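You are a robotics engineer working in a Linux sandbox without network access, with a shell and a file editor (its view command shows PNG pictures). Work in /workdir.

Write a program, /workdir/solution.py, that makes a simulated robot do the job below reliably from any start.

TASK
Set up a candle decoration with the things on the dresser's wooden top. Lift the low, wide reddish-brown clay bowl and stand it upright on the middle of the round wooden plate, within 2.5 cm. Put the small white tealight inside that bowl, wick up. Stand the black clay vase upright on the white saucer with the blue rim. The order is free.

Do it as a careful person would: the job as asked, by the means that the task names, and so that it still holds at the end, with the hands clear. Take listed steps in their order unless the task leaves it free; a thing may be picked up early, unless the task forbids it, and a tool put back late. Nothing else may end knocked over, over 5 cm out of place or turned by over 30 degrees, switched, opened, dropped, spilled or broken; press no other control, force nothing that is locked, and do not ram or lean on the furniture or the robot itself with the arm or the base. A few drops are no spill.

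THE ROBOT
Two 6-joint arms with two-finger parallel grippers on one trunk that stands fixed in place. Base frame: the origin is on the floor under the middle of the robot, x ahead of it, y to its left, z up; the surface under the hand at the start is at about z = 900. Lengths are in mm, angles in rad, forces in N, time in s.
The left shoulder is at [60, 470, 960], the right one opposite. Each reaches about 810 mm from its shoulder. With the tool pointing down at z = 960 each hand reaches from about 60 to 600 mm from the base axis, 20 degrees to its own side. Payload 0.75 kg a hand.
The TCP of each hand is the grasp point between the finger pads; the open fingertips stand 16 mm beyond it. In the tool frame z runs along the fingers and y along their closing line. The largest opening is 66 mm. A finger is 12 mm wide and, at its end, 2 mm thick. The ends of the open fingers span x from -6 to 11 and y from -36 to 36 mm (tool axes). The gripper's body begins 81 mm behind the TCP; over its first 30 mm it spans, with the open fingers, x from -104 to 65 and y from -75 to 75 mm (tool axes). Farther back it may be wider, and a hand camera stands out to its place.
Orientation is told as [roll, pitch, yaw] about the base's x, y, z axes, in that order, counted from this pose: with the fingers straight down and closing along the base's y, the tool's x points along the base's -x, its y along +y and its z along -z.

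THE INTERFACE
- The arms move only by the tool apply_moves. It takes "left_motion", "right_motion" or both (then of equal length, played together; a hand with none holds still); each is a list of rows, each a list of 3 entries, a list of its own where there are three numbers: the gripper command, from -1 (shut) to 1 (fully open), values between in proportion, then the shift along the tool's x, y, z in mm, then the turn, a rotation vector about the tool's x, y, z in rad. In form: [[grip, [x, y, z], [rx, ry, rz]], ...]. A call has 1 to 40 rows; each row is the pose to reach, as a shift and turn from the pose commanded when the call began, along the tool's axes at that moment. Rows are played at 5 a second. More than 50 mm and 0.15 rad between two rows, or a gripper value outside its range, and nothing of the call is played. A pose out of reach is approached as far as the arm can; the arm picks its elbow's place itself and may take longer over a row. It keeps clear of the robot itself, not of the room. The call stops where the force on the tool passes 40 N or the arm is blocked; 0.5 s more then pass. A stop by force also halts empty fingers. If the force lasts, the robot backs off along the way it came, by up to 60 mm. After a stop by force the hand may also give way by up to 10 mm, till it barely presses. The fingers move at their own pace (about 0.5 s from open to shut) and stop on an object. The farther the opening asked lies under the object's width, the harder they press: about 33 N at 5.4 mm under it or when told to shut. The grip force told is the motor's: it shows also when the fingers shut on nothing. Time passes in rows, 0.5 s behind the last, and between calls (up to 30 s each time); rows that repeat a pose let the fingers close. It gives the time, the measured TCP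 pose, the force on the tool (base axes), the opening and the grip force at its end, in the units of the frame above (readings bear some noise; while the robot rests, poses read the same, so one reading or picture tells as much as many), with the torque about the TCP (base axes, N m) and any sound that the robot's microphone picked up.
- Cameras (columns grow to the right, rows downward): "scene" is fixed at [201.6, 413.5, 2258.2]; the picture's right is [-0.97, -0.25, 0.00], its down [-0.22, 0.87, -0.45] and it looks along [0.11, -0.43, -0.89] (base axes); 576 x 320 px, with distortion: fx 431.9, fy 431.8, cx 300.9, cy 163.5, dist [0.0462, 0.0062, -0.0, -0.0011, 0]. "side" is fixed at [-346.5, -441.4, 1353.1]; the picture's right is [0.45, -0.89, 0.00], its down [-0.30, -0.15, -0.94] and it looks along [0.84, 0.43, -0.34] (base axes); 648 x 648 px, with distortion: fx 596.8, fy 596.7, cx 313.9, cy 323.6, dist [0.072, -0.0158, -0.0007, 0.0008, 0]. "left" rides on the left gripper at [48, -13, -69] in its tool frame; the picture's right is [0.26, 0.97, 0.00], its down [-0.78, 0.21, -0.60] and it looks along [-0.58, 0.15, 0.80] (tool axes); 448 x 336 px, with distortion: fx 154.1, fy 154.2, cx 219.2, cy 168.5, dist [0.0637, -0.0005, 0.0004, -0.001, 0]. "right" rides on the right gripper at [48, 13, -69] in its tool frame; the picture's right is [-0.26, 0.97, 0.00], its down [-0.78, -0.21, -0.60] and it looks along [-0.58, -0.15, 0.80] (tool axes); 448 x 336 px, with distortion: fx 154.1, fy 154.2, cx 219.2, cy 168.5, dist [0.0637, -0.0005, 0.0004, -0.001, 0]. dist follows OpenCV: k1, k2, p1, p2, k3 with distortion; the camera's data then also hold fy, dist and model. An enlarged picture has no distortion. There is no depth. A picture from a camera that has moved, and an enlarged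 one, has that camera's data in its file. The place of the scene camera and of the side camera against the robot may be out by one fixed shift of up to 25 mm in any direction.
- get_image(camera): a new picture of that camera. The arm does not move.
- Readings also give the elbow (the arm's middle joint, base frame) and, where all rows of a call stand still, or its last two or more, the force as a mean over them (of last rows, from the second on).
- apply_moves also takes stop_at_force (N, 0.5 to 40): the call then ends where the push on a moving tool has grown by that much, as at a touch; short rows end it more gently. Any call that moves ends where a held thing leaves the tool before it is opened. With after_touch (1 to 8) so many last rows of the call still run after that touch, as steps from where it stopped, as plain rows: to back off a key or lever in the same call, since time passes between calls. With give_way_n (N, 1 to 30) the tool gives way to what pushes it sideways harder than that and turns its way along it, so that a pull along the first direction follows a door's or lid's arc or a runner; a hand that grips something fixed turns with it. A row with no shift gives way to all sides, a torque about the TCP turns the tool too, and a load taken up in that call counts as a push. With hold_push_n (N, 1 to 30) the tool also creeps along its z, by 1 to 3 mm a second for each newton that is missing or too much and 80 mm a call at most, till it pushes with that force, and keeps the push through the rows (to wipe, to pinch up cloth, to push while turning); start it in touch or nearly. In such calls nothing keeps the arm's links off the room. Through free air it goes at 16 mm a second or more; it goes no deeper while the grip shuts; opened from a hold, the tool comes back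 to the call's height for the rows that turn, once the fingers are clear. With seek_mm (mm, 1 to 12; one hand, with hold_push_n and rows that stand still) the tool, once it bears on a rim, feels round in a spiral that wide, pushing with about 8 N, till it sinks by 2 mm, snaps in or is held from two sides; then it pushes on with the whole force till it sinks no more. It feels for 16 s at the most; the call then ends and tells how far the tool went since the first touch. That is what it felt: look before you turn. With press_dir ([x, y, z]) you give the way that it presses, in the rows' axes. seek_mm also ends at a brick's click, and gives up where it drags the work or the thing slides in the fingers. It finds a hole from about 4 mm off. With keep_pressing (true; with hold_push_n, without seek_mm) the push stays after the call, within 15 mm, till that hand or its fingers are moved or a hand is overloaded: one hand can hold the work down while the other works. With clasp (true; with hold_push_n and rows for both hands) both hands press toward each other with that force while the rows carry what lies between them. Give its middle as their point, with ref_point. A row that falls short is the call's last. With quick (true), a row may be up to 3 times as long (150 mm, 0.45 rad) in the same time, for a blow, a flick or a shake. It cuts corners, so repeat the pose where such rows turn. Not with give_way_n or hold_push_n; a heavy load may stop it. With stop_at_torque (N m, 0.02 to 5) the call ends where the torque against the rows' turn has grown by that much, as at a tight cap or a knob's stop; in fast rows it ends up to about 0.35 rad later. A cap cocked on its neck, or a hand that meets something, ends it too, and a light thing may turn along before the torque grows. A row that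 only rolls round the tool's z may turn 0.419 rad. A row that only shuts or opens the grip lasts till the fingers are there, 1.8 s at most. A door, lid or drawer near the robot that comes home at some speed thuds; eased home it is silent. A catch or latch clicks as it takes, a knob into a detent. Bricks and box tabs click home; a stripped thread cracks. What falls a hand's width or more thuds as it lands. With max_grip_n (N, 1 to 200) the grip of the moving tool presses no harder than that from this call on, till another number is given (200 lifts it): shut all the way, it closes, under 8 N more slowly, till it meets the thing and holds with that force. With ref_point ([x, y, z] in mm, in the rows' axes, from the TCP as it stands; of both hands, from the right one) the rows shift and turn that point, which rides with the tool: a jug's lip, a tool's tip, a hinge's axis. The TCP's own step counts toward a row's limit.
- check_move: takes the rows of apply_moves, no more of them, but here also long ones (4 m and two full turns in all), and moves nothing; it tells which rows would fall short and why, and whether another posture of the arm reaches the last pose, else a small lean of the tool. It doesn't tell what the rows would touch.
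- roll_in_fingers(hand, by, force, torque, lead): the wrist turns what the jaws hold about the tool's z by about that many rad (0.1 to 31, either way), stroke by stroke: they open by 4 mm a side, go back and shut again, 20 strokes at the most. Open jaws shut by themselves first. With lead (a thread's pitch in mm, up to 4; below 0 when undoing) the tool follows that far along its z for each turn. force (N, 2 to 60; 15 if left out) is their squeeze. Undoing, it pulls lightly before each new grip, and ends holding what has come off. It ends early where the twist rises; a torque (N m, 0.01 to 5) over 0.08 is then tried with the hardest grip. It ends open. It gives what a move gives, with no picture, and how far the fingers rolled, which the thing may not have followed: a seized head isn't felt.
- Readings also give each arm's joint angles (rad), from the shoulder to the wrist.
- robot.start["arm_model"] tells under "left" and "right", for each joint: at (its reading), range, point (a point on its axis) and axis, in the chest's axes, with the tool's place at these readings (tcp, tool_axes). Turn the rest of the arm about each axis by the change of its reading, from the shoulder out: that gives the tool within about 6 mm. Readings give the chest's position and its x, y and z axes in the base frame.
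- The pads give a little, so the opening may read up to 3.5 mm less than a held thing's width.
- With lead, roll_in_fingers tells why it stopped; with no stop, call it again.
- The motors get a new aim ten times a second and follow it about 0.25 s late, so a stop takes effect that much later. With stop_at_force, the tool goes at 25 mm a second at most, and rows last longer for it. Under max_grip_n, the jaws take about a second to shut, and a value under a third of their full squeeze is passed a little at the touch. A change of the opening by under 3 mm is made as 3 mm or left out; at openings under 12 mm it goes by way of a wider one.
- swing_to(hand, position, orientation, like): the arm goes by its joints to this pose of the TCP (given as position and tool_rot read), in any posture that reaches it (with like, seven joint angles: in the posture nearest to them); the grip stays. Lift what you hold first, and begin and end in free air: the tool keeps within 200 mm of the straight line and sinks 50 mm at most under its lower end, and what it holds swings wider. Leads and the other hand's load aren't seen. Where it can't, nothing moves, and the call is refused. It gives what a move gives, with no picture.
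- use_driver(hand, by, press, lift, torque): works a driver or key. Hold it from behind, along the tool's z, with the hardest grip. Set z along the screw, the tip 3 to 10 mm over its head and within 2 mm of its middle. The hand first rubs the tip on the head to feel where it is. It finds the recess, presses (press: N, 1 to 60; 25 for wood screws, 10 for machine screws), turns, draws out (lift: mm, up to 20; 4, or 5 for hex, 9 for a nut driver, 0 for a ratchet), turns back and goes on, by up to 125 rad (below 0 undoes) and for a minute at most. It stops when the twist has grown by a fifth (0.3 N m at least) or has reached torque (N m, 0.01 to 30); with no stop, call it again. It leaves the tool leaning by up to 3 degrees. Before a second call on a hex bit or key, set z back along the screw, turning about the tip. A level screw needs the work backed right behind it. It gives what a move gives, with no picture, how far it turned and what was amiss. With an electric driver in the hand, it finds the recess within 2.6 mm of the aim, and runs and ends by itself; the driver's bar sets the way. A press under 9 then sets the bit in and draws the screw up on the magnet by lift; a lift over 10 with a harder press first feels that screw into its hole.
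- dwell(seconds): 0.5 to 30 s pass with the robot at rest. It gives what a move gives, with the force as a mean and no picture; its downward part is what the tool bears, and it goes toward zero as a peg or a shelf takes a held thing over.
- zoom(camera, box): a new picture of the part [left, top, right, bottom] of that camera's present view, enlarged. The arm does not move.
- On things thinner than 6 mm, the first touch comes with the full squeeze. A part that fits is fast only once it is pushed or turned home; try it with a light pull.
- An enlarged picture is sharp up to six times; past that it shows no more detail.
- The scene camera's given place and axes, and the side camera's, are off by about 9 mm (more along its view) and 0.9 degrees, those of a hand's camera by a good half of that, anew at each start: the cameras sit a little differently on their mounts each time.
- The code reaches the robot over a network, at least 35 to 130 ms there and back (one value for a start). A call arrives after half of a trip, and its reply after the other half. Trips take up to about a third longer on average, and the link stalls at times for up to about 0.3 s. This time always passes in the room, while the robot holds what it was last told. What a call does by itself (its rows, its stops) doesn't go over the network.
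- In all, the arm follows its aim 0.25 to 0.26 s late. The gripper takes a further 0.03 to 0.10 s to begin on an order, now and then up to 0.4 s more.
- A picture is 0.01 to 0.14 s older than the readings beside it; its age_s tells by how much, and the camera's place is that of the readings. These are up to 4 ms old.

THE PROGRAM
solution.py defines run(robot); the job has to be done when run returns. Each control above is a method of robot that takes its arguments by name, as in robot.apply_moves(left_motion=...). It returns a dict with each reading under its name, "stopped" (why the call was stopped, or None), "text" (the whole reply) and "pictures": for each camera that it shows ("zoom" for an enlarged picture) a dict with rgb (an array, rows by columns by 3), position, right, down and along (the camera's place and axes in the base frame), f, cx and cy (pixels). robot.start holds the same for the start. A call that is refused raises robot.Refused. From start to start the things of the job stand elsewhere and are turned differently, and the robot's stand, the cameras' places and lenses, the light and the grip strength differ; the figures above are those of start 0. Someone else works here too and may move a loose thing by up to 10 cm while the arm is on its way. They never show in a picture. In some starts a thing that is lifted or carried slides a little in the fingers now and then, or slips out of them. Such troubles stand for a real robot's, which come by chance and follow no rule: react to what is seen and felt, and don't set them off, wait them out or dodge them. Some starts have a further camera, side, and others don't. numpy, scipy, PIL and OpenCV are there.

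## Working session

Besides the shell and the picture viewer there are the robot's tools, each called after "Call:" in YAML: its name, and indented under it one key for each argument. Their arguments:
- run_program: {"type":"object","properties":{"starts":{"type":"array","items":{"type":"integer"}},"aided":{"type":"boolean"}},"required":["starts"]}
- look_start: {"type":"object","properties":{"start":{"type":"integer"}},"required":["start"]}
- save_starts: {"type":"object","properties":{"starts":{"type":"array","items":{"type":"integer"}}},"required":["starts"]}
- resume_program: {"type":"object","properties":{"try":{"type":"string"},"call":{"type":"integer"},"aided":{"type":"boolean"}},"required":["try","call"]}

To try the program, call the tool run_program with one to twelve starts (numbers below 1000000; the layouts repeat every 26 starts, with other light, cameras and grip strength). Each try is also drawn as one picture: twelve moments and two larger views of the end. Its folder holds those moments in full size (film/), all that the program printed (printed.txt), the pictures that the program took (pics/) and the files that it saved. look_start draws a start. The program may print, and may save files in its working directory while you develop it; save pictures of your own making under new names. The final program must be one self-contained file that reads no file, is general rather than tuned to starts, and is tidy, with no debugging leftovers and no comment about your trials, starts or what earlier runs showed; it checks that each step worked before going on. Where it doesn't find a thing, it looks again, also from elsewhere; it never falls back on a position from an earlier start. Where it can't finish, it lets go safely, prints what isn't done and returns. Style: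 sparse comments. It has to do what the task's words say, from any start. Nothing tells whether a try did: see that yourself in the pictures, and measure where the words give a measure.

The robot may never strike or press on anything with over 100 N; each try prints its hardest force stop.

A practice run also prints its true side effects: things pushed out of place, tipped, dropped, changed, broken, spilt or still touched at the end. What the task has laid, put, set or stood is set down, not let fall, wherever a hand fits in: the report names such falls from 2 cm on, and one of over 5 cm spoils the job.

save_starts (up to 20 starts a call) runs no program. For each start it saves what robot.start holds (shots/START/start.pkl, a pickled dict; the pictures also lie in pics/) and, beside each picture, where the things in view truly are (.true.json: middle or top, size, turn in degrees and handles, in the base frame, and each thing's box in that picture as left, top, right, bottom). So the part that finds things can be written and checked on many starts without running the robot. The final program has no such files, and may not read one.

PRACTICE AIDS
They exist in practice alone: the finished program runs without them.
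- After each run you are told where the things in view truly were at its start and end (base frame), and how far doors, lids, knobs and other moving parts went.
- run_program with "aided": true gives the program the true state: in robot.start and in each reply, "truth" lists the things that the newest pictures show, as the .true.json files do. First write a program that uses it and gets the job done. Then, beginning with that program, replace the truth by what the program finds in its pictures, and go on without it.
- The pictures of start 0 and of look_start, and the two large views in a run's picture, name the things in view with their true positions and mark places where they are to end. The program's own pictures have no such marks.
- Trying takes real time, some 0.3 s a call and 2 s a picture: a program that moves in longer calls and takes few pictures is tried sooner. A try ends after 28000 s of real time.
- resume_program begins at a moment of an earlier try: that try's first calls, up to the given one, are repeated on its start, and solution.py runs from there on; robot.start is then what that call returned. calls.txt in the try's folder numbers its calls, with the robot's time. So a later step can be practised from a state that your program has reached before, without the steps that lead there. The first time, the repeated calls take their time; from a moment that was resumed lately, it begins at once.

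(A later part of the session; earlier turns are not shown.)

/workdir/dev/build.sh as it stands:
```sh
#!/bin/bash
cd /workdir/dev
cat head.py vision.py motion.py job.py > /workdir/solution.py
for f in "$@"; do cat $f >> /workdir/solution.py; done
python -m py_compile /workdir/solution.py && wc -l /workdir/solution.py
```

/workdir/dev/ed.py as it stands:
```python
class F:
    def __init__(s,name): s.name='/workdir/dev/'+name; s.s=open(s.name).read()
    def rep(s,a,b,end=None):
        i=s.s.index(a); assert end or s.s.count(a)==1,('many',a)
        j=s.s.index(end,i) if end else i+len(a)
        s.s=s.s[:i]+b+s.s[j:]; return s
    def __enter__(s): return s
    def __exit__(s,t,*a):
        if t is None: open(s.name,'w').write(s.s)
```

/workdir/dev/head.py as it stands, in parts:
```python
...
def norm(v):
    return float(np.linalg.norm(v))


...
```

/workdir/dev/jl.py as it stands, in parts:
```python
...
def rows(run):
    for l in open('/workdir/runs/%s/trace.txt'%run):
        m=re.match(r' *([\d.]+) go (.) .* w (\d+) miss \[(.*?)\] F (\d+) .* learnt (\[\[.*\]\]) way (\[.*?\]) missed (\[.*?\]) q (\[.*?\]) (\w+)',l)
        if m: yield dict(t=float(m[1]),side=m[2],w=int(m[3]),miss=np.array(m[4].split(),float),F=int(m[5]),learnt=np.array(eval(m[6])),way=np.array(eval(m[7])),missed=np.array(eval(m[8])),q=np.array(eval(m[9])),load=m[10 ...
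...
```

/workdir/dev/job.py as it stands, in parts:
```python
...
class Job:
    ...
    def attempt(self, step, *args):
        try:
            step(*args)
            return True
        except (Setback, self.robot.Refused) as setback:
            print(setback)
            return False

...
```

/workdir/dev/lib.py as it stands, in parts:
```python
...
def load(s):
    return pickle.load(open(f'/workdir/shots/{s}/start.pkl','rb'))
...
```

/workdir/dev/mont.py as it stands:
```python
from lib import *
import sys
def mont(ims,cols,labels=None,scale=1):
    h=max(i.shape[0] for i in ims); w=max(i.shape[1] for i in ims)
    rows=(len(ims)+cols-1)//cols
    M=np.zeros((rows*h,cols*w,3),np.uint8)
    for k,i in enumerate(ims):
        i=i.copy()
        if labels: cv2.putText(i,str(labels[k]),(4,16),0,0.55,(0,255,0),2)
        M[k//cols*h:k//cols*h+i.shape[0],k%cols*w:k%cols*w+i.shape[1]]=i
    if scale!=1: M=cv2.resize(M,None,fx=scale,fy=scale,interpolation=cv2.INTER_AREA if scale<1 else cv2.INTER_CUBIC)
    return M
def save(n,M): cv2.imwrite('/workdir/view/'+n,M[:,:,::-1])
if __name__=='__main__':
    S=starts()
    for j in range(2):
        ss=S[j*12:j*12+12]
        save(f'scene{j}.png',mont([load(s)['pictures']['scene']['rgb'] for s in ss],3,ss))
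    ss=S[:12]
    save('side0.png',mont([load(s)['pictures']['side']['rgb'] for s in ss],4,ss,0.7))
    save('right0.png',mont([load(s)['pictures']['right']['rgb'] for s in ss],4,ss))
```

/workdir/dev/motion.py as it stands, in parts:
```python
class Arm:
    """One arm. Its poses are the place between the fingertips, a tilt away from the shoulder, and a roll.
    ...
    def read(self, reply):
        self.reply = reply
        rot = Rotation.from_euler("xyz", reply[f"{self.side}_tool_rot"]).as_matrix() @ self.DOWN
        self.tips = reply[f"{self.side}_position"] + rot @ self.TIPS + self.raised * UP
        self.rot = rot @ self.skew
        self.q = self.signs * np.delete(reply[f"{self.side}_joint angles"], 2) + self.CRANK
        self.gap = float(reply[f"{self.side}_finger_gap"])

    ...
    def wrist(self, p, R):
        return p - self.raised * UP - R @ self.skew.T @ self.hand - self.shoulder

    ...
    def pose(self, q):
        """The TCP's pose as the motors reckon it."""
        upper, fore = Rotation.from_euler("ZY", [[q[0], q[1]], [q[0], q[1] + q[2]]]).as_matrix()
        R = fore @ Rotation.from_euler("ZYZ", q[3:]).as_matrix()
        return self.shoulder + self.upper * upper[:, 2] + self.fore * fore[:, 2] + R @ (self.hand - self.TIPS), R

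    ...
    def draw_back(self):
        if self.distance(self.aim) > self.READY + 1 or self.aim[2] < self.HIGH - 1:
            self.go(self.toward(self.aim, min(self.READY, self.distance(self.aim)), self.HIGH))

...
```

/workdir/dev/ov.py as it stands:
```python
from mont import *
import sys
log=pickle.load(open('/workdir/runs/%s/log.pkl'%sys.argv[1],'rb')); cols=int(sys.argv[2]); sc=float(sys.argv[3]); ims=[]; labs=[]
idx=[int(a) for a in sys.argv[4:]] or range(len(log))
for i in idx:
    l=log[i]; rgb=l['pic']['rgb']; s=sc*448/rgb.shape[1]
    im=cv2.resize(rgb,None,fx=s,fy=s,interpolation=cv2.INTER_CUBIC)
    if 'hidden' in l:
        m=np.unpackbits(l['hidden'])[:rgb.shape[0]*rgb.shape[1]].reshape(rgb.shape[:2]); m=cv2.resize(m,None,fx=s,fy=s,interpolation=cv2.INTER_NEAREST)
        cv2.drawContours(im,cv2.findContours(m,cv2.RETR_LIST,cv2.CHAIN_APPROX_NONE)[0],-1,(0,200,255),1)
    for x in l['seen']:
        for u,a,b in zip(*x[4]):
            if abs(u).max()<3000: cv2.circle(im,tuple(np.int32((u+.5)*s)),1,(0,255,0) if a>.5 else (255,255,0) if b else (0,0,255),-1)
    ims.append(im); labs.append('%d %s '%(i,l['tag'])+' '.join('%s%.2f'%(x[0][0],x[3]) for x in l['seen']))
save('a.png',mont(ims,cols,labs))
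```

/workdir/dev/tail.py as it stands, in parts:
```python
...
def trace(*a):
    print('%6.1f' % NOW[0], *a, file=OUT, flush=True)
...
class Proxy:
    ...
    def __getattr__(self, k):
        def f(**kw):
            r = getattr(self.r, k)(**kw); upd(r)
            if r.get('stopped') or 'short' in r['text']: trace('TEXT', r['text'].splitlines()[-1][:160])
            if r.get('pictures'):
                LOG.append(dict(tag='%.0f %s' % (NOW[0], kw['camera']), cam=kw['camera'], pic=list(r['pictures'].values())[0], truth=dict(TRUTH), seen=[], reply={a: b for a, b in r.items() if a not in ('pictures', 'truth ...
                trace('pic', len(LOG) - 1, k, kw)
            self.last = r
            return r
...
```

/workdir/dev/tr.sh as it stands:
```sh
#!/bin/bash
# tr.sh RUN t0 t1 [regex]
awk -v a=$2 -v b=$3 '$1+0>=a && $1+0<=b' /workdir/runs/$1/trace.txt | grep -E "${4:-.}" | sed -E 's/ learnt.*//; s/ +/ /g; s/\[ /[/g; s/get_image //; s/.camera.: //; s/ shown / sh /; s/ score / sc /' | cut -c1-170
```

```bash
cd /workdir; for r in 35 17; do echo "=== $r"; awk '/## stand .* vase/{p=1} p' runs/015_start$r/trace.txt | grep -vE "level| pic |seen (bowl|plate|teal)" | sed -E 's/ learnt.*//; s/ +/ /g; s/\[ /[/g; s/ shown / sh /; s/ score / sc /' | cut -c1-130 | awk '/fingers r 0 /{q=1} q' | head -$([ $r = 35 ] && echo 52 || echo 22); done
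```

```text
=== 35
 130.2 fingers r 0 -> 48.8 27.9 miss [-2.2 0.4 -0.9]
 132.6 true vase [478.0, -396.0, 993.0] 1 [900.0, 1087.0]
 132.6 go r [485.3 -395.4 1081.9] tilt 50 roll 0 w 385 miss [0.5 1.2 0.4] F 6 gap 54.5
 135.4 true vase [359.0, -394.0, 999.0] 18 [895.0, 1102.0]
 135.4 true saucer [297.0, -397.0, 908.0] 0 [900.0, 916.0]
 135.4 go r [334.3 -392.6 1084.3] tilt 50 roll 0 w 300 miss [-1.6 0.4 1.3] F 14 gap 54.5
 140.2 true vase [355.0, -395.0, 997.0] 16 [894.0, 1100.0]
 140.2 true saucer [291.0, -396.0, 908.0] 0 [900.0, 916.0]
 140.2 go l [124.7 259.7 1125. ] tilt 52 roll 0 w 308 miss [0.2 -0.2 -0.2] F 10 gap 66.0
 143.8 go l [218.6 -46.2 1100. ] tilt 52 roll 0 w 464 miss [1. -0.8 3.5] F 15 gap 66.0
 143.8 seen vase [385.2 -392.5 894.5] lean [1.9 -14.5] sh 1.00 fit 0.88 sc 0.88 err [30.2 2.5 0.5]
 143.8 seen saucer [295.2 -392.7 887.2] lean [-0. 0.5] sh 0.81 fit 0.85 sc 0.78 err [4.2 3.3 -12.8]
 146.9 true vase [247.0, -406.0, 1016.0] 7 [917.0, 1116.0]
 146.9 true saucer [7699.0, -285552.0, -60004.0] 117 [-60068.0, -59939.0]
 146.9 go r [244.5 -392.5 1105.4] tilt 50 roll 0 w 295 miss [0.6 -0.5 1.7] F 16 gap 54.5
 146.9 seen vase [261.1 -417.5 924.1] lean [-4. -3.2] sh 0.79 fit 0.92 sc 0.84 err [14.1 -11.5 7.1]
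 146.9 seen saucer [163.9 -489.4 927.2] lean [-4.3 1.2] sh 0.84 fit 0.17 sc 0.16 err [-7535.1 285062.6 60995.2]
 146.9 SETBACK the saucer is not where it was
 146.9 ## recover
 150.8 true vase [247.0, -405.0, 1018.0] 7 [919.0, 1117.0]
 150.8 go l [124.7 259.7 1125. ] tilt 52 roll 0 w 295 miss [-0.4 -1.7 0.2] F 9 gap 66.0
 155.6 go l [190.2 470. 1125. ] tilt 0 roll 0 w 405 miss [-0.6 0.1 -0.8] F 12 gap 66.0
 155.6 ## put_down right [476.2 -396.2 900. ]
 159.2 true vase [402.0, -272.0, 939.0] 96 [871.0, 1006.0]
 159.2 TEXT stopped in row 12 (right hand): the held thing left the tool; the commanded pose is now the measured one
 160.0 true vase [399.0, -272.0, 937.0] 96 [869.0, 1005.0]
 160.0 SETBACK the right arm was held up: stopped in row 12 (right hand): the held thing left the tool; the commanded pose is now 
 162.2 go r [275.5 -424.6 1125. ] tilt 51 roll 0 w 315 miss [0.5 -0.8 -1.9] F 12 gap 0.0
 164.8 go r [190.2 -470. 1125. ] tilt 0 roll 0 w 404 miss [-0.2 -0.4 -1.6] F 13 gap 0.0
 165.7 fingers r 66.0 -> 65.7 0.1 miss [-0.2 -0.3 -1.8]
 165.7 ## survey
 165.7 seen vase [385.8 -278.4 899.9] lean [0. -0.2] sh 1.00 fit 0.44 sc 0.44 err [-13.2 -6.4 30.9]
 165.7 seen saucer [612. 255.4 900.5] lean [-0. -0.] sh 0.91 fit 0.26 sc 0.25 err [-7087. 285807.4 60968.5]
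 165.7 seen vase [386.9 -205.2 900.3] lean [-0. 0.] sh 1.00 fit 0.18 sc 0.16 err [-12.1 66.8 31.3]
 165.7 seen saucer [685.2 -164.5 898.9] lean [-0. 0.] sh 1.00 fit 0.22 sc 0.03 err [-7013.8 285387.5 60966.9]
 165.7 seen vase [386.2 -279.1 900.7] lean [-0. -0.1] sh 0.82 fit 0.31 sc 0.29 err [-12.8 -7.1 31.7]
 165.7 seen saucer [681.7 -319.9 900.5] lean [-0. -0.] sh 1.00 fit 0.18 sc 0.01 err [-7017.3 285232.1 60968.5]
 165.7 seen vase [715.5 17.7 900.4] lean [-0. -0.1] sh 0.79 fit 0.35 sc 0.10 err [316.5 289.7 31.4]
 165.7 seen saucer [612.9 256.8 900.4] lean [-0. -0.] sh 1.00 fit 0.20 sc 0.20 err [-7086.1 285808.8 60968.4]
 172.7 go l [238.1 340.6 1125. ] tilt 46 roll 0 w 323 miss [1.6 -0.2 0.4] F 11 gap 66.0
 173.9 go l [281.7 308.9 1100. ] tilt 46 roll 0 w 315 miss [2.3 -0.1 0.7] F 7 gap 66.0
 173.9 seen vase [527.3 -293. 937.4] lean [0.9 -0.3] sh 0.28 fit 0.55 sc 0.02 err [128.3 -21. 68.4]
 173.9 seen saucer [643.4 -513.7 876.1] lean [0.2 0.1] sh 0.79 fit 0.65 sc 0.01 err [-7055.6 285038.3 60944.1]
 178.5 go l [238.1 340.6 1125. ] tilt 46 roll 0 w 322 miss [0.9 0.2 1.7] F 8 gap 66.0
 181.5 go l [190.2 470. 1125. ] tilt 0 roll 0 w 403 miss [-0.4 -0.5 -0.1] F 11 gap 66.0
 184.5 go r [228.5 -328.4 1125. ] tilt 46 roll 0 w 325 miss [-0.3 -0.2 -1.1] F 13 gap 65.7
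 185.9 go r [293.4 -273.8 1100. ] tilt 46 roll 0 w 330 miss [0.8 -1.4 0.6] F 12 gap 65.7
 185.9 seen vase [495. -170. 900.] lean [0. 0.] sh 1.00 fit 0.00 sc 0.00 err [96. 102. 31.]
 185.9 seen saucer [526. 281. 911.4] lean [-1.3 -1.2] sh 0.25 fit 0.60 sc 0.23 err [-7173. 285833. 60979.4]
 191.4 go r [228.5 -328.4 1125. ] tilt 46 roll 0 w 324 miss [-0.5 -1.3 0.4] F 10 gap 65.7
 194.4 go r [190.2 -470. 1125. ] tilt 0 roll 0 w 404 miss [-0.2 -0. -1.1] F 14 gap 65.7
 196.8 go r [240. -461.8 1125. ] tilt 46 roll 0 w 321 miss [0.2 0.3 -0.9] F 12 gap 65.7
=== 17
 122.1 fingers r 0 -> 52.8 32.8 miss [-1.9 0. -1.4]
 123.9 true vase [538.0, -422.0, 1025.0] 2 [930.0, 1119.0]
 123.9 go r [547. -420.5 1082.4] tilt 50 roll 0 w 421 miss [-0. -1.9 6.7] F 17 gap 52.8
 128.9 true vase [362.0, -131.0, 943.0] 90 [884.0, 1003.0]
 128.9 true saucer [366.0, -152.0, 908.0] 0 [900.0, 916.0]
 128.9 TEXT stopped in row 20 (right hand): the held thing left the tool; the commanded pose is now the measured one
 129.7 SETBACK the right arm was held up: stopped in row 20 (right hand): the held thing left the tool; the commanded pose is now 
 129.7 ## recover
 132.3 go r [222.2 -321.3 1125. ] tilt 51 roll 0 w 311 miss [1.7 0. -1.4] F 11 gap 0.0
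 135.5 go r [190. -469.9 1125. ] tilt 0 roll 0 w 403 miss [-0.9 0.1 -1. ] F 12 gap 0.0
 136.5 fingers r 66.0 -> 65.7 0.1 miss [-1.1 0.2 -1. ]
 136.5 ## survey
 136.5 seen vase [343.7 -159.5 900.4] lean [0. -0.1] sh 1.00 fit 0.24 sc 0.23 err [-18.3 -28.5 16.4]
 136.5 seen saucer [359.8 -160.5 903.2] lean [-0. -0.] sh 1.00 fit 0.24 sc 0.05 err [-6.2 -8.5 3.2]
 136.5 seen vase [342.8 -161.2 899.3] lean [0. -0.1] sh 1.00 fit 0.18 sc 0.18 err [-19.2 -30.2 15.3]
 136.5 seen saucer [358. -159. 904.4] lean [-0. -0.] sh 1.00 fit 0.43 sc 0.11 err [-8. -7. 4.4]
 136.5 seen vase [705.7 -178.7 899.9] lean [0. 0.] sh 0.22 fit 0.35 sc 0.06 err [343.7 -47.7 15.9]
 136.5 seen saucer [591.7 -459.2 900. ] lean [-0. 0.] sh 1.00 fit 0.11 sc 0.00 err [225.7 -307.2 -0. ]
 136.5 seen vase [353.3 -78.1 900.1] lean [0. -0.] sh 0.44 fit 0.41 sc 0.19 err [-8.7 52.9 16.1]
 136.5 seen saucer [372.1 41.6 900.4] lean [-0. 0.] sh 1.00 fit 0.17 sc 0.02 err [6.1 193.6 0.4]
 143.6 go l [237.9 340.7 1125. ] tilt 46 roll 0 w 323 miss [0.6 -0.1 -0.2] F 10 gap 65.7
 144.7 go l [281.7 308.8 1100. ] tilt 46 roll 0 w 315 miss [0.7 0.4 -0. ] F 8 gap 65.7
```

```bash
cd /workdir; echo == 11; dev/tr.sh 015_start11 15 125 | grep -vE "level|seen (bowl|plate|sauc|vase)" | cut -c1-135 | head -64; echo == 13; dev/tr.sh 015_start13 0 14 | head -24 | cut -c1-200
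```

```text
== 11
 15.3 go r [331.2 -149.8 1020. ] tilt 0 roll 0 w 505 miss [-1.1 1.8 0.3] F 19 gap 65.9
 15.3 pic 3 {'right'}
 15.3 mount right [43.5 7. -75.6] 0.92
 15.3 seen tealight [309.4 -129.7 900. ] lean [2.1 0.1] sh 1.00 fit 1.00 sc 1.00 err [-7.6 6.3 -0. ]
 16.7 fingers r 60 -> 60.1 0.0 miss [-1.2 1.6 0.1]
 17.7 go r [309.5 -134.1 1020. ] tilt 0 roll 0 w 499 miss [-0.6 0.8 -0.1] F 21 gap 60.1
 17.7 pic 4 {'right'}
 17.7 seen tealight [309.1 -134.9 901.4] lean [1.8 0.2] sh 1.00 fit 1.00 sc 1.00 err [-7.9 1.1 1.4]
 19.6 go r [309.4 -138.6 960. ] tilt 0 roll 0 w 462 miss [0.1 0. -2.1] F 18 gap 60.1
 19.6 pic 5 {'right'}
 19.6 seen tealight [311.5 -135.8 899.8] lean [1.1 0.6] sh 1.00 fit 0.98 sc 0.98 err [-5.5 0.2 -0.2]
 21.2 true tealight [307.0, -209.0, 908.0] 0 [900.0, 916.0]
 21.2 go r [312.2 -137. 910. ] tilt 0 roll 0 w 441 miss [-1.1 0.8 0.2] F 8 gap 60.1
 24.2 fingers r 0 -> 0.0 22.9 miss [-1.1 0.7 0. ]
 24.2 SETBACK the tealight is not in the fingers
 24.2 ## recover
 26.0 fingers r 30 -> 30.4 0.0 miss [-1.1 0.7 0. ]
 27.8 go r [313. -137.7 970. ] tilt 0 roll 0 w 465 miss [1.1 0.4 2.1] F 10 gap 30.4
 30.6 go r [193.1 -295. 1125. ] tilt 0 roll 0 w 434 miss [0.4 0.6 0.8] F 11 gap 30.4
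 33.6 go r [189.8 -470. 1125. ] tilt 0 roll 0 w 403 miss [0.9 -0.5 0.3] F 7 gap 30.4
 34.6 fingers r 66.0 -> 65.9 0.0 miss [1.3 -0.3 0.2]
 34.6 ## survey
 34.6 pic 6 zoom {'scene', 'box': [115, 64, 576, 320]}
 34.6 seen tealight [344.2 106.3 899.6] lean [0.7 2.2] sh 1.00 fit 0.29 sc 0.29 err [37.2 315.3 -0.4]
 34.6 seen tealight [299.6 -207.2 903.8] lean [0. 0.] sh 1.00 fit 1.00 sc 1.00 err [-7.4 1.8 3.8]
 34.6 SURVEYED [] {'plate': [574, -91, 900], 'saucer': [357, -388, 900], 'tealight': [300, -207, 900], 'bowl': [319, 114, 900], 'vase':
 34.6 ## take right tealight [364. -40. 900.]
 38.4 go r [208.1 -307.5 1125. ] tilt 0 roll 0 w 443 miss [-0.1 -1.4 -1.1] F 14 gap 65.9
 40.7 go r [299.6 -207.2 1017. ] tilt 0 roll 0 w 451 miss [-0.2 0.4 0.7] F 17 gap 65.9
 40.7 pic 7 {'right'}
 40.7 seen tealight [299.3 -202.8 901.3] lean [2.4 -0.5] sh 1.00 fit 1.00 sc 1.00 err [-7.7 6.2 1.3]
 41.9 fingers r 60 -> 60.1 0.1 miss [-0.7 -0.3 0.5]
 43.5 go r [298.3 -207.6 957. ] tilt 0 roll 0 w 412 miss [-1.3 0. -2.1] F 9 gap 60.1
 43.5 pic 8 {'right'}
 43.5 seen tealight [301.4 -206.8 900. ] lean [1.7 0.5] sh 1.00 fit 0.96 sc 0.96 err [-5.6 2.2 -0. ]
 45.2 go r [301.9 -208.6 907. ] tilt 0 roll 0 w 385 miss [-0.2 0.2 -0. ] F 7 gap 60.1
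 47.5 fingers r 0 -> 35.9 28.5 miss [-0.4 1. -0.2]
 49.3 true tealight [308.0, -210.0, 945.0] 0 [937.0, 953.0]
 49.3 go r [302.3 -209.6 945.2] tilt 0 roll 0 w 402 miss [0.4 0.4 1. ] F 10 gap 35.9
 49.3 ## put_down right [364. -40. 900.]
 50.9 true tealight [308.0, -210.0, 1003.0] 0 [994.0, 1011.0]
 50.9 go r [301.9 -210. 1002.3] tilt 0 roll 0 w 432 miss [0.5 0.1 1. ] F 10 gap 35.9
 57.3 true tealight [369.0, -42.0, 994.0] 2 [986.0, 1003.0]
 57.3 go r [364.4 -41.2 1002.7] tilt 1 roll 0 w 574 miss [0.9 2.3 2.1] F 27 gap 35.9
 57.3 ## set_down right 93.31652801307632 12
 59.0 true tealight [372.0, -47.0, 908.0] 0 [900.0, 916.0]
 59.0 TEXT stopped in row 3 (right hand): the held thing left the tool; the commanded pose is now the measured one
 59.8 SETBACK the right arm was held up: stopped in row 3 (right hand): the held thing left the tool; the commanded pose is now the mea
 59.8 ## recover
 61.5 fingers r 30 -> 30.0 0.1 miss [-0.2 -0.1 -0.3]
 63.3 go r [364.4 -42.3 1051.2] tilt 8 roll -0 w 577 miss [-1.2 -1.7 -5.3] F 26 gap 30.0
 70.5 go r [187.4 -290.8 1125. ] tilt 0 roll -0 w 436 miss [-0.8 -0.7 1. ] F 14 gap 30.0
 73.7 go r [189.8 -470. 1125. ] tilt 0 roll 0 w 403 miss [0.5 -0.2 -0.1] F 11 gap 30.0
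 74.7 fingers r 66.0 -> 65.9 0.0 miss [0.5 0.2 -0. ]
 74.7 ## survey
 74.7 pic 9 zoom {'scene', 'box': [115, 64, 576, 320]}
 74.7 seen tealight [342.1 103.9 900.1] lean [0.7 2.1] sh 1.00 fit 0.29 sc 0.29 err [-29.9 150.9 0.1]
 74.7 seen tealight [365.4 -43.7 899.9] lean [0. -0.] sh 1.00 fit 1.00 sc 1.00 err [-6.6 3.3 -0.1]
 74.7 SURVEYED [] {'plate': [574, -91, 900], 'saucer': [357, -388, 900], 'tealight': [365, -44, 900], 'bowl': [319, 114, 900], 'vase': 
 74.7 ## put_in_bowl left
 74.7 ## take left tealight [319. 114.2 900. ]
 79.3 go l [172.3 280.9 1125. ] tilt 13 roll 0 w 415 miss [-0.6 1. 1.1] F 11 gap 65.9
 87.9 go l [352.8 -22.5 1014.2] tilt 17 roll 0 w 576 miss [0.2 1.9 1.5] F 7 gap 65.9
 87.9 pic 10 {'left'}
== 13
 0.0 true bowl [461.0, 102.0, 934.0] 0 [900.0, 967.0]
 0.0 true plate [510.0, -93.0, 908.0] 0 [900.0, 916.0]
 0.0 true tealight [297.0, 109.0, 908.0] 0 [900.0, 916.0]
 0.0 true vase [495.0, -340.0, 993.0] 0 [900.0, 1086.0]
 0.0 true saucer [367.0, -293.0, 908.0] 0 [900.0, 916.0]
 1.6 ## survey
 2.8 TEXT chest axes: [[1.0, 0.0, 0.0], [0.0, 1.0, 0.0], [0.0, 0.0, 1.0]]
 3.6 SETBACK the left arm was held up: out of reach
 3.6 ## recover
 5.3 TEXT chest axes: [[1.0, 0.0, 0.0], [0.0, 1.0, 0.0], [0.0, 0.0, 1.0]]
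 6.0 SETBACK the left arm was held up: out of reach
 6.8 TEXT chest axes: [[1.0, 0.0, 0.0], [0.0, 1.0, 0.0], [0.0, 0.0, 1.0]]
 7.6 SETBACK the left arm was held up: out of reach
 8.4 TEXT chest axes: [[1.0, 0.0, 0.0], [0.0, 1.0, 0.0], [0.0, 0.0, 1.0]]
 9.2 SETBACK the left arm was held up: out of reach
 11.2 go r [201.8 -301.8 1125. ] tilt -1 roll 50 w 442 miss [0.1 1.5 -1. ] F 15 gap 65.9
```

```bash
cd /workdir; ls runs/015_start17 runs/015_start17/film; grep -n "" runs/015_start17/calls.txt | awk -F: '$1<=2 || ($1>=112 && $1<=122)' | cut -c1-200; grep -h SETBACK runs/015_start35/trace.txt runs/015_start5/trace.txt | cut -c1-120; dev/tr.sh 015_start35 20 50 "go|true|TEXT|fing" | head -24 | cut -c1-125;  dev/tr.sh 015_start5 15 30 "go|true|TEXT|fing" | cut -c1-125; grep -h "fingers r 0 \|true vase" runs/014_start{0,3,20}/trace.txt runs/015_start{5,8,21,1}/trace.txt | grep -A2 "r 0 -> [45][0-9]" | sed -E 's/ +/ /g' | cut -c1-80
```

```text
runs/015_start17:
calls.txt
film
film.png
log.pkl
pics
printed.txt
solution.py
trace.txt

runs/015_start17/film:
00_0s.png
01_25s.png
02_50s.png
03_70s.png
04_94s.png
05_120s.png
06_152s.png
07_202s.png
08_259s.png
09_306s.png
10_386s.png
11_462s.png
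1:1 0.8 s swing_to
2:2 1.6 s swing_to
112:112 230.8 s apply_moves
113:113 236.4 s apply_moves
114:114 245.0 s apply_moves
115:115 246.0 s apply_moves
116:116 246.1 s get_image
117:117 247.2 s apply_moves
118:118 249.0 s apply_moves
119:119 249.1 s get_image
120:120 252.3 s apply_moves
121:121 253.7 s apply_moves
122:122 255.9 s apply_moves
  46.7 SETBACK the right arm was held up: stopped in row 4 (right hand): the held thing left the tool; the commanded pos
 146.9 SETBACK the saucer is not where it was
 160.0 SETBACK the right arm was held up: stopped in row 12 (right hand): the held thing left the tool; the commanded po
 221.9 SETBACK can't find the saucer
 277.4 SETBACK can't find the saucer
  76.6 SETBACK the tealight is not in the fingers
 20.1 go r [405.8 -296.1 1020. ] tilt 0 roll 0 w 473 miss [0.5 -1. 0.7] F 5 gap 60.1
 23.8 go r [415.4 -311.3 1020. ] tilt 0 roll 45 w 467 miss [1.4 -0.5 -1.1] F 11 gap 60.1
 25.6 go r [412.5 -306.6 960. ] tilt 0 roll 45 w 435 miss [-0.2 0.5 -0.8] F 7 gap 60.1
 27.3 go r [419. -307.3 910. ] tilt 0 roll 45 w 418 miss [0.2 0.8 -0.3] F 7 gap 60.1
 29.4 true tealight [424.0, -309.0, 908.0] 0 [900.0, 916.0]
 29.4 fingers r 0 -> 36.0 27.4 miss [0.1 0.4 0.4]
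 31.4 true tealight [424.0, -309.0, 945.0] 0 [936.0, 953.0]
 31.4 go r [418.9 -307.6 947.6] tilt 0 roll 45 w 434 miss [0.7 0.4 1.5] F 9 gap 36.0
 33.0 true tealight [425.0, -309.0, 1001.0] 2 [992.0, 1010.0]
 33.0 go r [418.3 -308. 1004.7] tilt 0 roll 45 w 464 miss [0.2 -0.3 -0.1] F 10 gap 36.0
 41.6 true tealight [322.0, 75.0, 1005.0] 17 [990.0, 1021.0]
 41.6 go r [319.3 65. 1010. ] tilt 21 roll 0 w 575 miss [-0.7 1. 0.1] F 10 gap 36.0
 43.8 true tealight [324.0, 71.0, 972.0] 13 [958.0, 986.0]
 43.8 go r [323.1 61.7 981.3] tilt 21 roll 0 w 575 miss [0.8 1. 3.4] F 26 gap 36.0
 45.9 true tealight [327.0, 82.0, 913.0] 0 [905.0, 921.0]
 45.9 TEXT stopped in row 4 (right hand): the held thing left the tool; the commanded pose is now the measured one
 48.4 fingers r 30 -> 30.4 0.1 miss [-0. -0.3 -0.6]
 18.2 go r [382.3 -135.6 1020. ] tilt 0 roll 0 w 543 miss [0.3 2. -0.3] F 7 gap 66.0
 19.4 fingers r 60 -> 59.8 0.1 miss [0.6 2.2 0.6]
 21.3 go r [378.3 -139.3 960. ] tilt 0 roll 0 w 503 miss [-0.7 0.4 -0.9] F 22 gap 59.8
 23.0 go r [378.1 -138.1 910. ] tilt 0 roll 0 w 481 miss [-0.3 0.4 0.3] F 7 gap 59.8
 24.9 true tealight [381.0, -142.0, 908.0] 0 [900.0, 916.0]
 24.9 fingers r 0 -> 36.0 32.7 miss [-0.3 0.3 0.4]
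 26.7 true tealight [381.0, -142.0, 946.0] 1 [938.0, 955.0]
 26.7 go r [378.3 -138.4 947.6] tilt 0 roll 0 w 494 miss [-0.4 -0.1 -0.4] F 10 gap 36.0
 28.4 true tealight [381.0, -142.0, 1004.0] 1 [996.0, 1012.0]
 28.4 go r [378.8 -138.3 1004.7] tilt 0 roll 0 w 520 miss [0.3 0.1 -0.8] F 10 gap 36.0
 179.3 fingers r 0 -> 51.5 30.7 miss [-1.2 2. -1.2]
 181.0 true vase [515.0, -452.0, 1026.0] 3 [931.0, 1121.0]
 184.6 true vase [386.0, -298.0, 1031.0] 3 [936.0, 1126.0]
--
 172.1 fingers r 0 -> 47.9 21.5 miss [ 0.8 0.5 -0.8]
 173.9 true vase [521.0, -318.0, 1026.0] 1 [932.0, 1120.0]
 177.7 true vase [411.0, -131.0, 1028.0] 1 [934.0, 1123.0]
--
 143.1 fingers r 0 -> 49.2 31.4 miss [ 2.4 -2.9 0.7]
 144.9 true vase [560.0, -309.0, 1025.0] 2 [930.0, 1120.0]
 149.8 true vase [323.0, -140.0, 1030.0] 2 [936.0, 1125.0]
--
 215.4 fingers r 0 -> 49.3 31.8 miss [-0.1 1.3 0.2]
 217.1 true vase [483.0, -512.0, 1025.0] 2 [931.0, 1120.0]
 221.7 true vase [347.0, -283.0, 1034.0] 2 [939.0, 1128.0]
--
 193.8 fingers r 0 -> 53.4 28.6 miss [-0.6 0. -0.4]
 195.6 true vase [457.0, -428.0, 1026.0] 1 [932.0, 1121.0]
 198.8 true vase [366.0, -285.0, 1030.0] 1 [936.0, 1124.0]
--
 173.0 fingers r 0 -> 53.4 28.5 miss [-0.7 -0.3 -0.5]
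 174.8 true vase [528.0, -430.0, 1025.0] 1 [931.0, 1119.0]
 178.6 true vase [421.0, -250.0, 1031.0] 1 [937.0, 1124.0]
--
 135.4 fingers r 0 -> 48.8 33.1 miss [-0.2 -2.5 -1.5]
 137.2 true vase [557.0, -312.0, 1025.0] 2 [930.0, 1120.0]
 141.3 true vase [351.0, -194.0, 1032.0] 3 [937.0, 1127.0]
```

```bash
cd /workdir
dev/tr.sh 015_start11 87 104 | grep -E "seen|pic|SETB" | head -8; cd dev; python - <<'E'
from lib import *
import numpy as np
np.set_printoptions(precision=2,suppress=True,linewidth=200)
for k in range(40):
    if k==18: continue
    s=load(k)
    for h in('left','right'):
        q=np.array(s[h+'_joint angles'])
        if k in(13,39,8,22) or abs(q[6])>1.5 or q[5]<1.2 or q[3]<.8: print(k,h,np.array(s[h+'_position']),np.array(s[h+'_tool_rot']),q)
print(load(13)['arm_model']['left']['range'])
E
python ov.py 015_start11 2 1.3 10 12
```

```text
 87.9 pic 10 {'left'}
 87.9 seen tealight [372. -49.7 900.3] lean [-1.5 0.7] sh 1.00 fit 1.00 sc 0.77 err [-0. -2.7 0.3]
 90.8 pic 11 {'left'}
 90.8 seen tealight [373. -47.9 897.6] lean [-0.5 -0.1] sh 1.00 fit 1.00 sc 0.71 err [1. -0.9 -2.4]
 90.8 SETBACK the tealight is not where it was
8 left [ 286.4   47.3 1116.9] [ 0.01  0.01 -0.  ] [1.08 0.6  0.   0.47 0.   2.09 1.08]
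8 right [ 292.2 -199.5 1118.7] [-0.01  0.01  0.  ] [0.86 0.02 0.   1.35 0.   1.78 0.86]
13 left [ 288.    40.9 1117. ] [0.01 0.01 0.  ] [1.08 0.69 0.   0.31 0.   2.15 1.08]
13 right [ 296.6 -193.6 1119.1] [-0.01  0.01  0.  ] [0.86 0.04 0.   1.32 0.   1.79 0.86]
22 left [ 282.6   66.1 1116.9] [ 0.01  0.01 -0.  ] [1.07 0.46 0.   0.72 0.   1.98 1.06]
22 right [ 312.7 -166.9 1118.8] [-0.01  0.01  0.  ] [0.88 0.15 0.   1.18 0.   1.82 0.88]
28 right [ 282.2  -67.4 1117.5] [-0.01  0.01  0.  ] [1.07 0.45 0.   0.73 0.   1.97 1.06]
32 left [ 286.1   49.8 1117.3] [ 0.01  0.01 -0.  ] [1.08 0.58 0.   0.51 0.   2.06 1.07]
34 left [ 285.3   54.  1117.1] [ 0.01  0.01 -0.  ] [1.07 0.54 0.   0.58 0.   2.04 1.07]
39 left [ 283.7   64.6 1117.4] [0.01 0.01 0.  ] [1.07 0.47 0.   0.69 0.   1.99 1.07]
39 right [ 305.  -180.2 1118.8] [-0.01  0.01  0.  ] [0.87 0.1  0.   1.25 0.   1.8  0.87]
[[-3.05433, 3.05433], [-1.81514, 1.22173], [0.0, 0.0], [0.03491, 3.10669], [-3.05433, 3.05433], [-1.8326, 2.19911], [-3.05433, 3.05433]]
```

View /workdir/view/a.png

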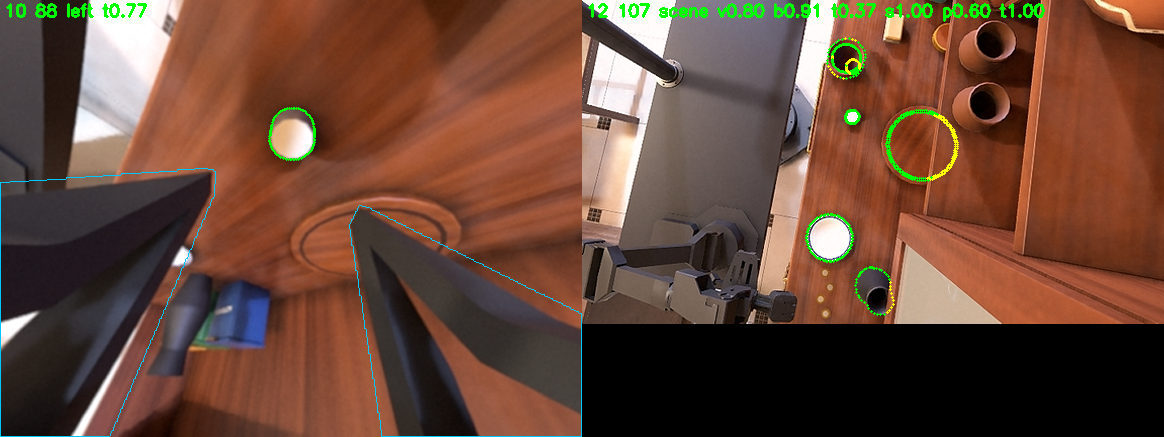

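```bash
cd /workdir/dev; python - <<'E'
from lib import *
exec(''.join(open('/workdir/dev/%s.py'%n).read() for n in ('head','vision','motion','job')))
np.set_printoptions(precision=3,suppress=True,linewidth=200)
class R:
    Refused=KeyError
    def swing_to(s,**k): return dict(s.start,stopped=None)
r=R(); r.start=load(13); a=Arm(r,'left'); print(a.q,a.tips,a.tilt,a.roll,norm(a.wrist(a.tips,a.rot)))
def play(rows):
    for g,q in rows[:14]: print(q,a.pose(q)[0],norm(a.pose(q)[0]-a.pose(q)[1]@(a.hand-a.TIPS)-a.shoulder))
    print(len(rows))
a.play=play; a.draw_back()
E
python - <<'E'
from ed import F
with F('tail.py') as f:
    f.rep("trace('TEXT', r['text'].splitlines()[-1][:160])","trace('TEXT', *[l[:260] for l in r['text'].splitlines() if 'short' in l or 'stopped' in l])")
E
cat > exp2.py <<'E'

def EXPERIMENT(robot):
    job = Job(robot); a = job.arms[0]
    job.attempt(a.park); print([l for l in a.robot.last['text'].splitlines() if 'short' in l])
E
./build.sh tail.py exp2.py
```

```text
[-1.082  0.883  0.115  0.     2.155 -1.082] [ 284.42    41.076 1101.019] -0.012064440998364399 -1.0887250582407353 604.7261607837928
[-1.082  0.781  0.11   0.     2.247 -1.082] [ 271.017   73.332 1166.027] 604.9180751496822
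[-1.082  0.782  0.11   0.     2.281 -1.082] [ 267.928   79.235 1166.014] 604.9180751496823
[-1.082  0.803  0.195  0.001  2.23  -1.082] [ 273.729   68.435 1136.344] 602.9607454249003
[-1.082  0.803  0.195  0.001  2.271 -1.082] [ 269.899   75.725 1137.152] 602.9607454249003
[-1.082  0.733  0.187  0.001  2.319 -1.082] [ 259.209   95.84  1170.161] 603.1913775067143
[-1.082  0.733  0.187  0.001  2.319 -1.082] [ 259.301   95.698 1170.147] 603.1913775067145
[-1.082  0.754  0.27   0.001  2.235 -1.082] [ 267.876   79.636 1140.687] 600.3304533450781
[-1.082  0.754  0.27   0.001  2.234 -1.082] [ 267.968   79.495 1140.669] 600.330453345078
[-1.082  0.685  0.262  0.001  2.29  -1.081] [ 256.459  101.14  1173.383] 600.6513414566286
[-1.082  0.685  0.262  0.001  2.289 -1.081] [ 256.551  100.998 1173.37 ] 600.651341456629
[-1.082  0.705  0.345  0.001  2.205 -1.081] [ 264.885   85.392 1143.745] 596.8563798995818
[-1.082  0.705  0.345  0.001  2.205 -1.081] [ 264.977   85.25  1143.727] 596.856379899582
[-1.082  0.636  0.337  0.001  2.261 -1.081] [ 253.419  106.979 1175.902] 597.2670728479342
[-1.082  0.636  0.337  0.001  2.26  -1.081] [ 253.511  106.838 1175.889] 597.2670728479341
57
1046 /workdir/solution.py
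```

Call:
run_program:
  starts: [13]
  aided: true

```text
start 13: the program ran to its end; ended at 3 s after 4 calls; force stops 0; side effects: none; picture: runs/016_start13/film.png
truly, at the start (base frame, mm): clay bowl middle [461.0, 102.0, 934.0], turned -1.0 degrees; wooden plate middle [510.0, -93.0, 908.0], turned -90.0 degrees; tealight middle [297.0, 109.0, 908.0], turned -64.0 degrees; clay bowl top [461.0, 102.0, 905.0], turned -1.0 degrees; black clay vase middle [495.0, -340.0, 993.0], turned -86.0 degrees; saucer middle [367.0, -293.0, 908.0], turned 9.0 degrees; coin middle [370.0, -393.0, 901.0], turned -90.0 degrees; coin middle [390.0, -428.0, 901.0], turned -90.0 degrees; coin middle [370.0, -463.0, 901.0], turned -90.0 degrees; spare mate gourd middle [548.0, -118.0, 1363.0], turned -90.0 degrees; spare mate gourd middle [545.0, -17.0, 1363.0], turned -89.0 degrees; felt polishing block middle [450.0, 327.0, 917.0], turned -90.0 degrees; coin middle [390.0, -498.0, 901.0], turned -90.0 degrees; clay jug middle [564.0, 105.0, 1394.0], turned -90.0 degrees; dresser top drawer middle [447.0, -60.0, 747.0], slid to 0.0 (shut 0.0, open 310.0); button tin lid middle [608.0, -500.0, 1024.0], turned to -0.0 degrees (shut 0.0, open 100.0)
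truly, at the end (base frame, mm): clay bowl middle [461.0, 102.0, 934.0], turned -1.0 degrees; wooden plate middle [510.0, -93.0, 908.0], turned -90.0 degrees; tealight middle [297.0, 109.0, 908.0], turned -64.0 degrees; clay bowl top [461.0, 102.0, 905.0], turned -1.0 degrees; black clay vase middle [495.0, -340.0, 993.0], turned -86.0 degrees; saucer middle [367.0, -293.0, 908.0], turned 9.0 degrees; coin middle [370.0, -393.0, 901.0], turned -90.0 degrees; coin middle [390.0, -428.0, 901.0], turned -90.0 degrees; spare mate gourd middle [545.0, -17.0, 1363.0], turned -89.0 degrees; coin middle [370.0, -463.0, 901.0], turned -90.0 degrees; spare mate gourd middle [548.0, -118.0, 1363.0], turned -90.0 degrees; clay jug middle [564.0, 105.0, 1394.0], turned -90.0 degrees; coin middle [390.0, -498.0, 901.0], turned -90.0 degrees; felt polishing block middle [450.0, 327.0, 917.0], turned -90.0 degrees; dresser top drawer middle [447.0, -60.0, 747.0], slid to 0.0 (shut 0.0, open 310.0); button tin lid middle [608.0, -500.0, 1024.0], turned to -0.0 degrees (shut 0.0, open 100.0)
truly, parts that move: dresser top drawer slides from 0 (shut) to 310 (open) mm: 0 at the start, 0 to 0 on the way, 0 at the end; button tin lid turns from 0 (shut) to 100 (open) degrees: -0 at the start, -0 to -0 on the way, -0 at the end
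the left arm was held up: out of reach
[]
end 3.4
```

```bash
cd /workdir; grep TEXT runs/016_start13/trace.txt
```

```text
   2.6 TEXT left hand out of reach, approached as far as the arm can: row 2 (row 2: joint 5 at its end (1 is at the shoulder); short by 10.0 mm and 0.0 rad)
```

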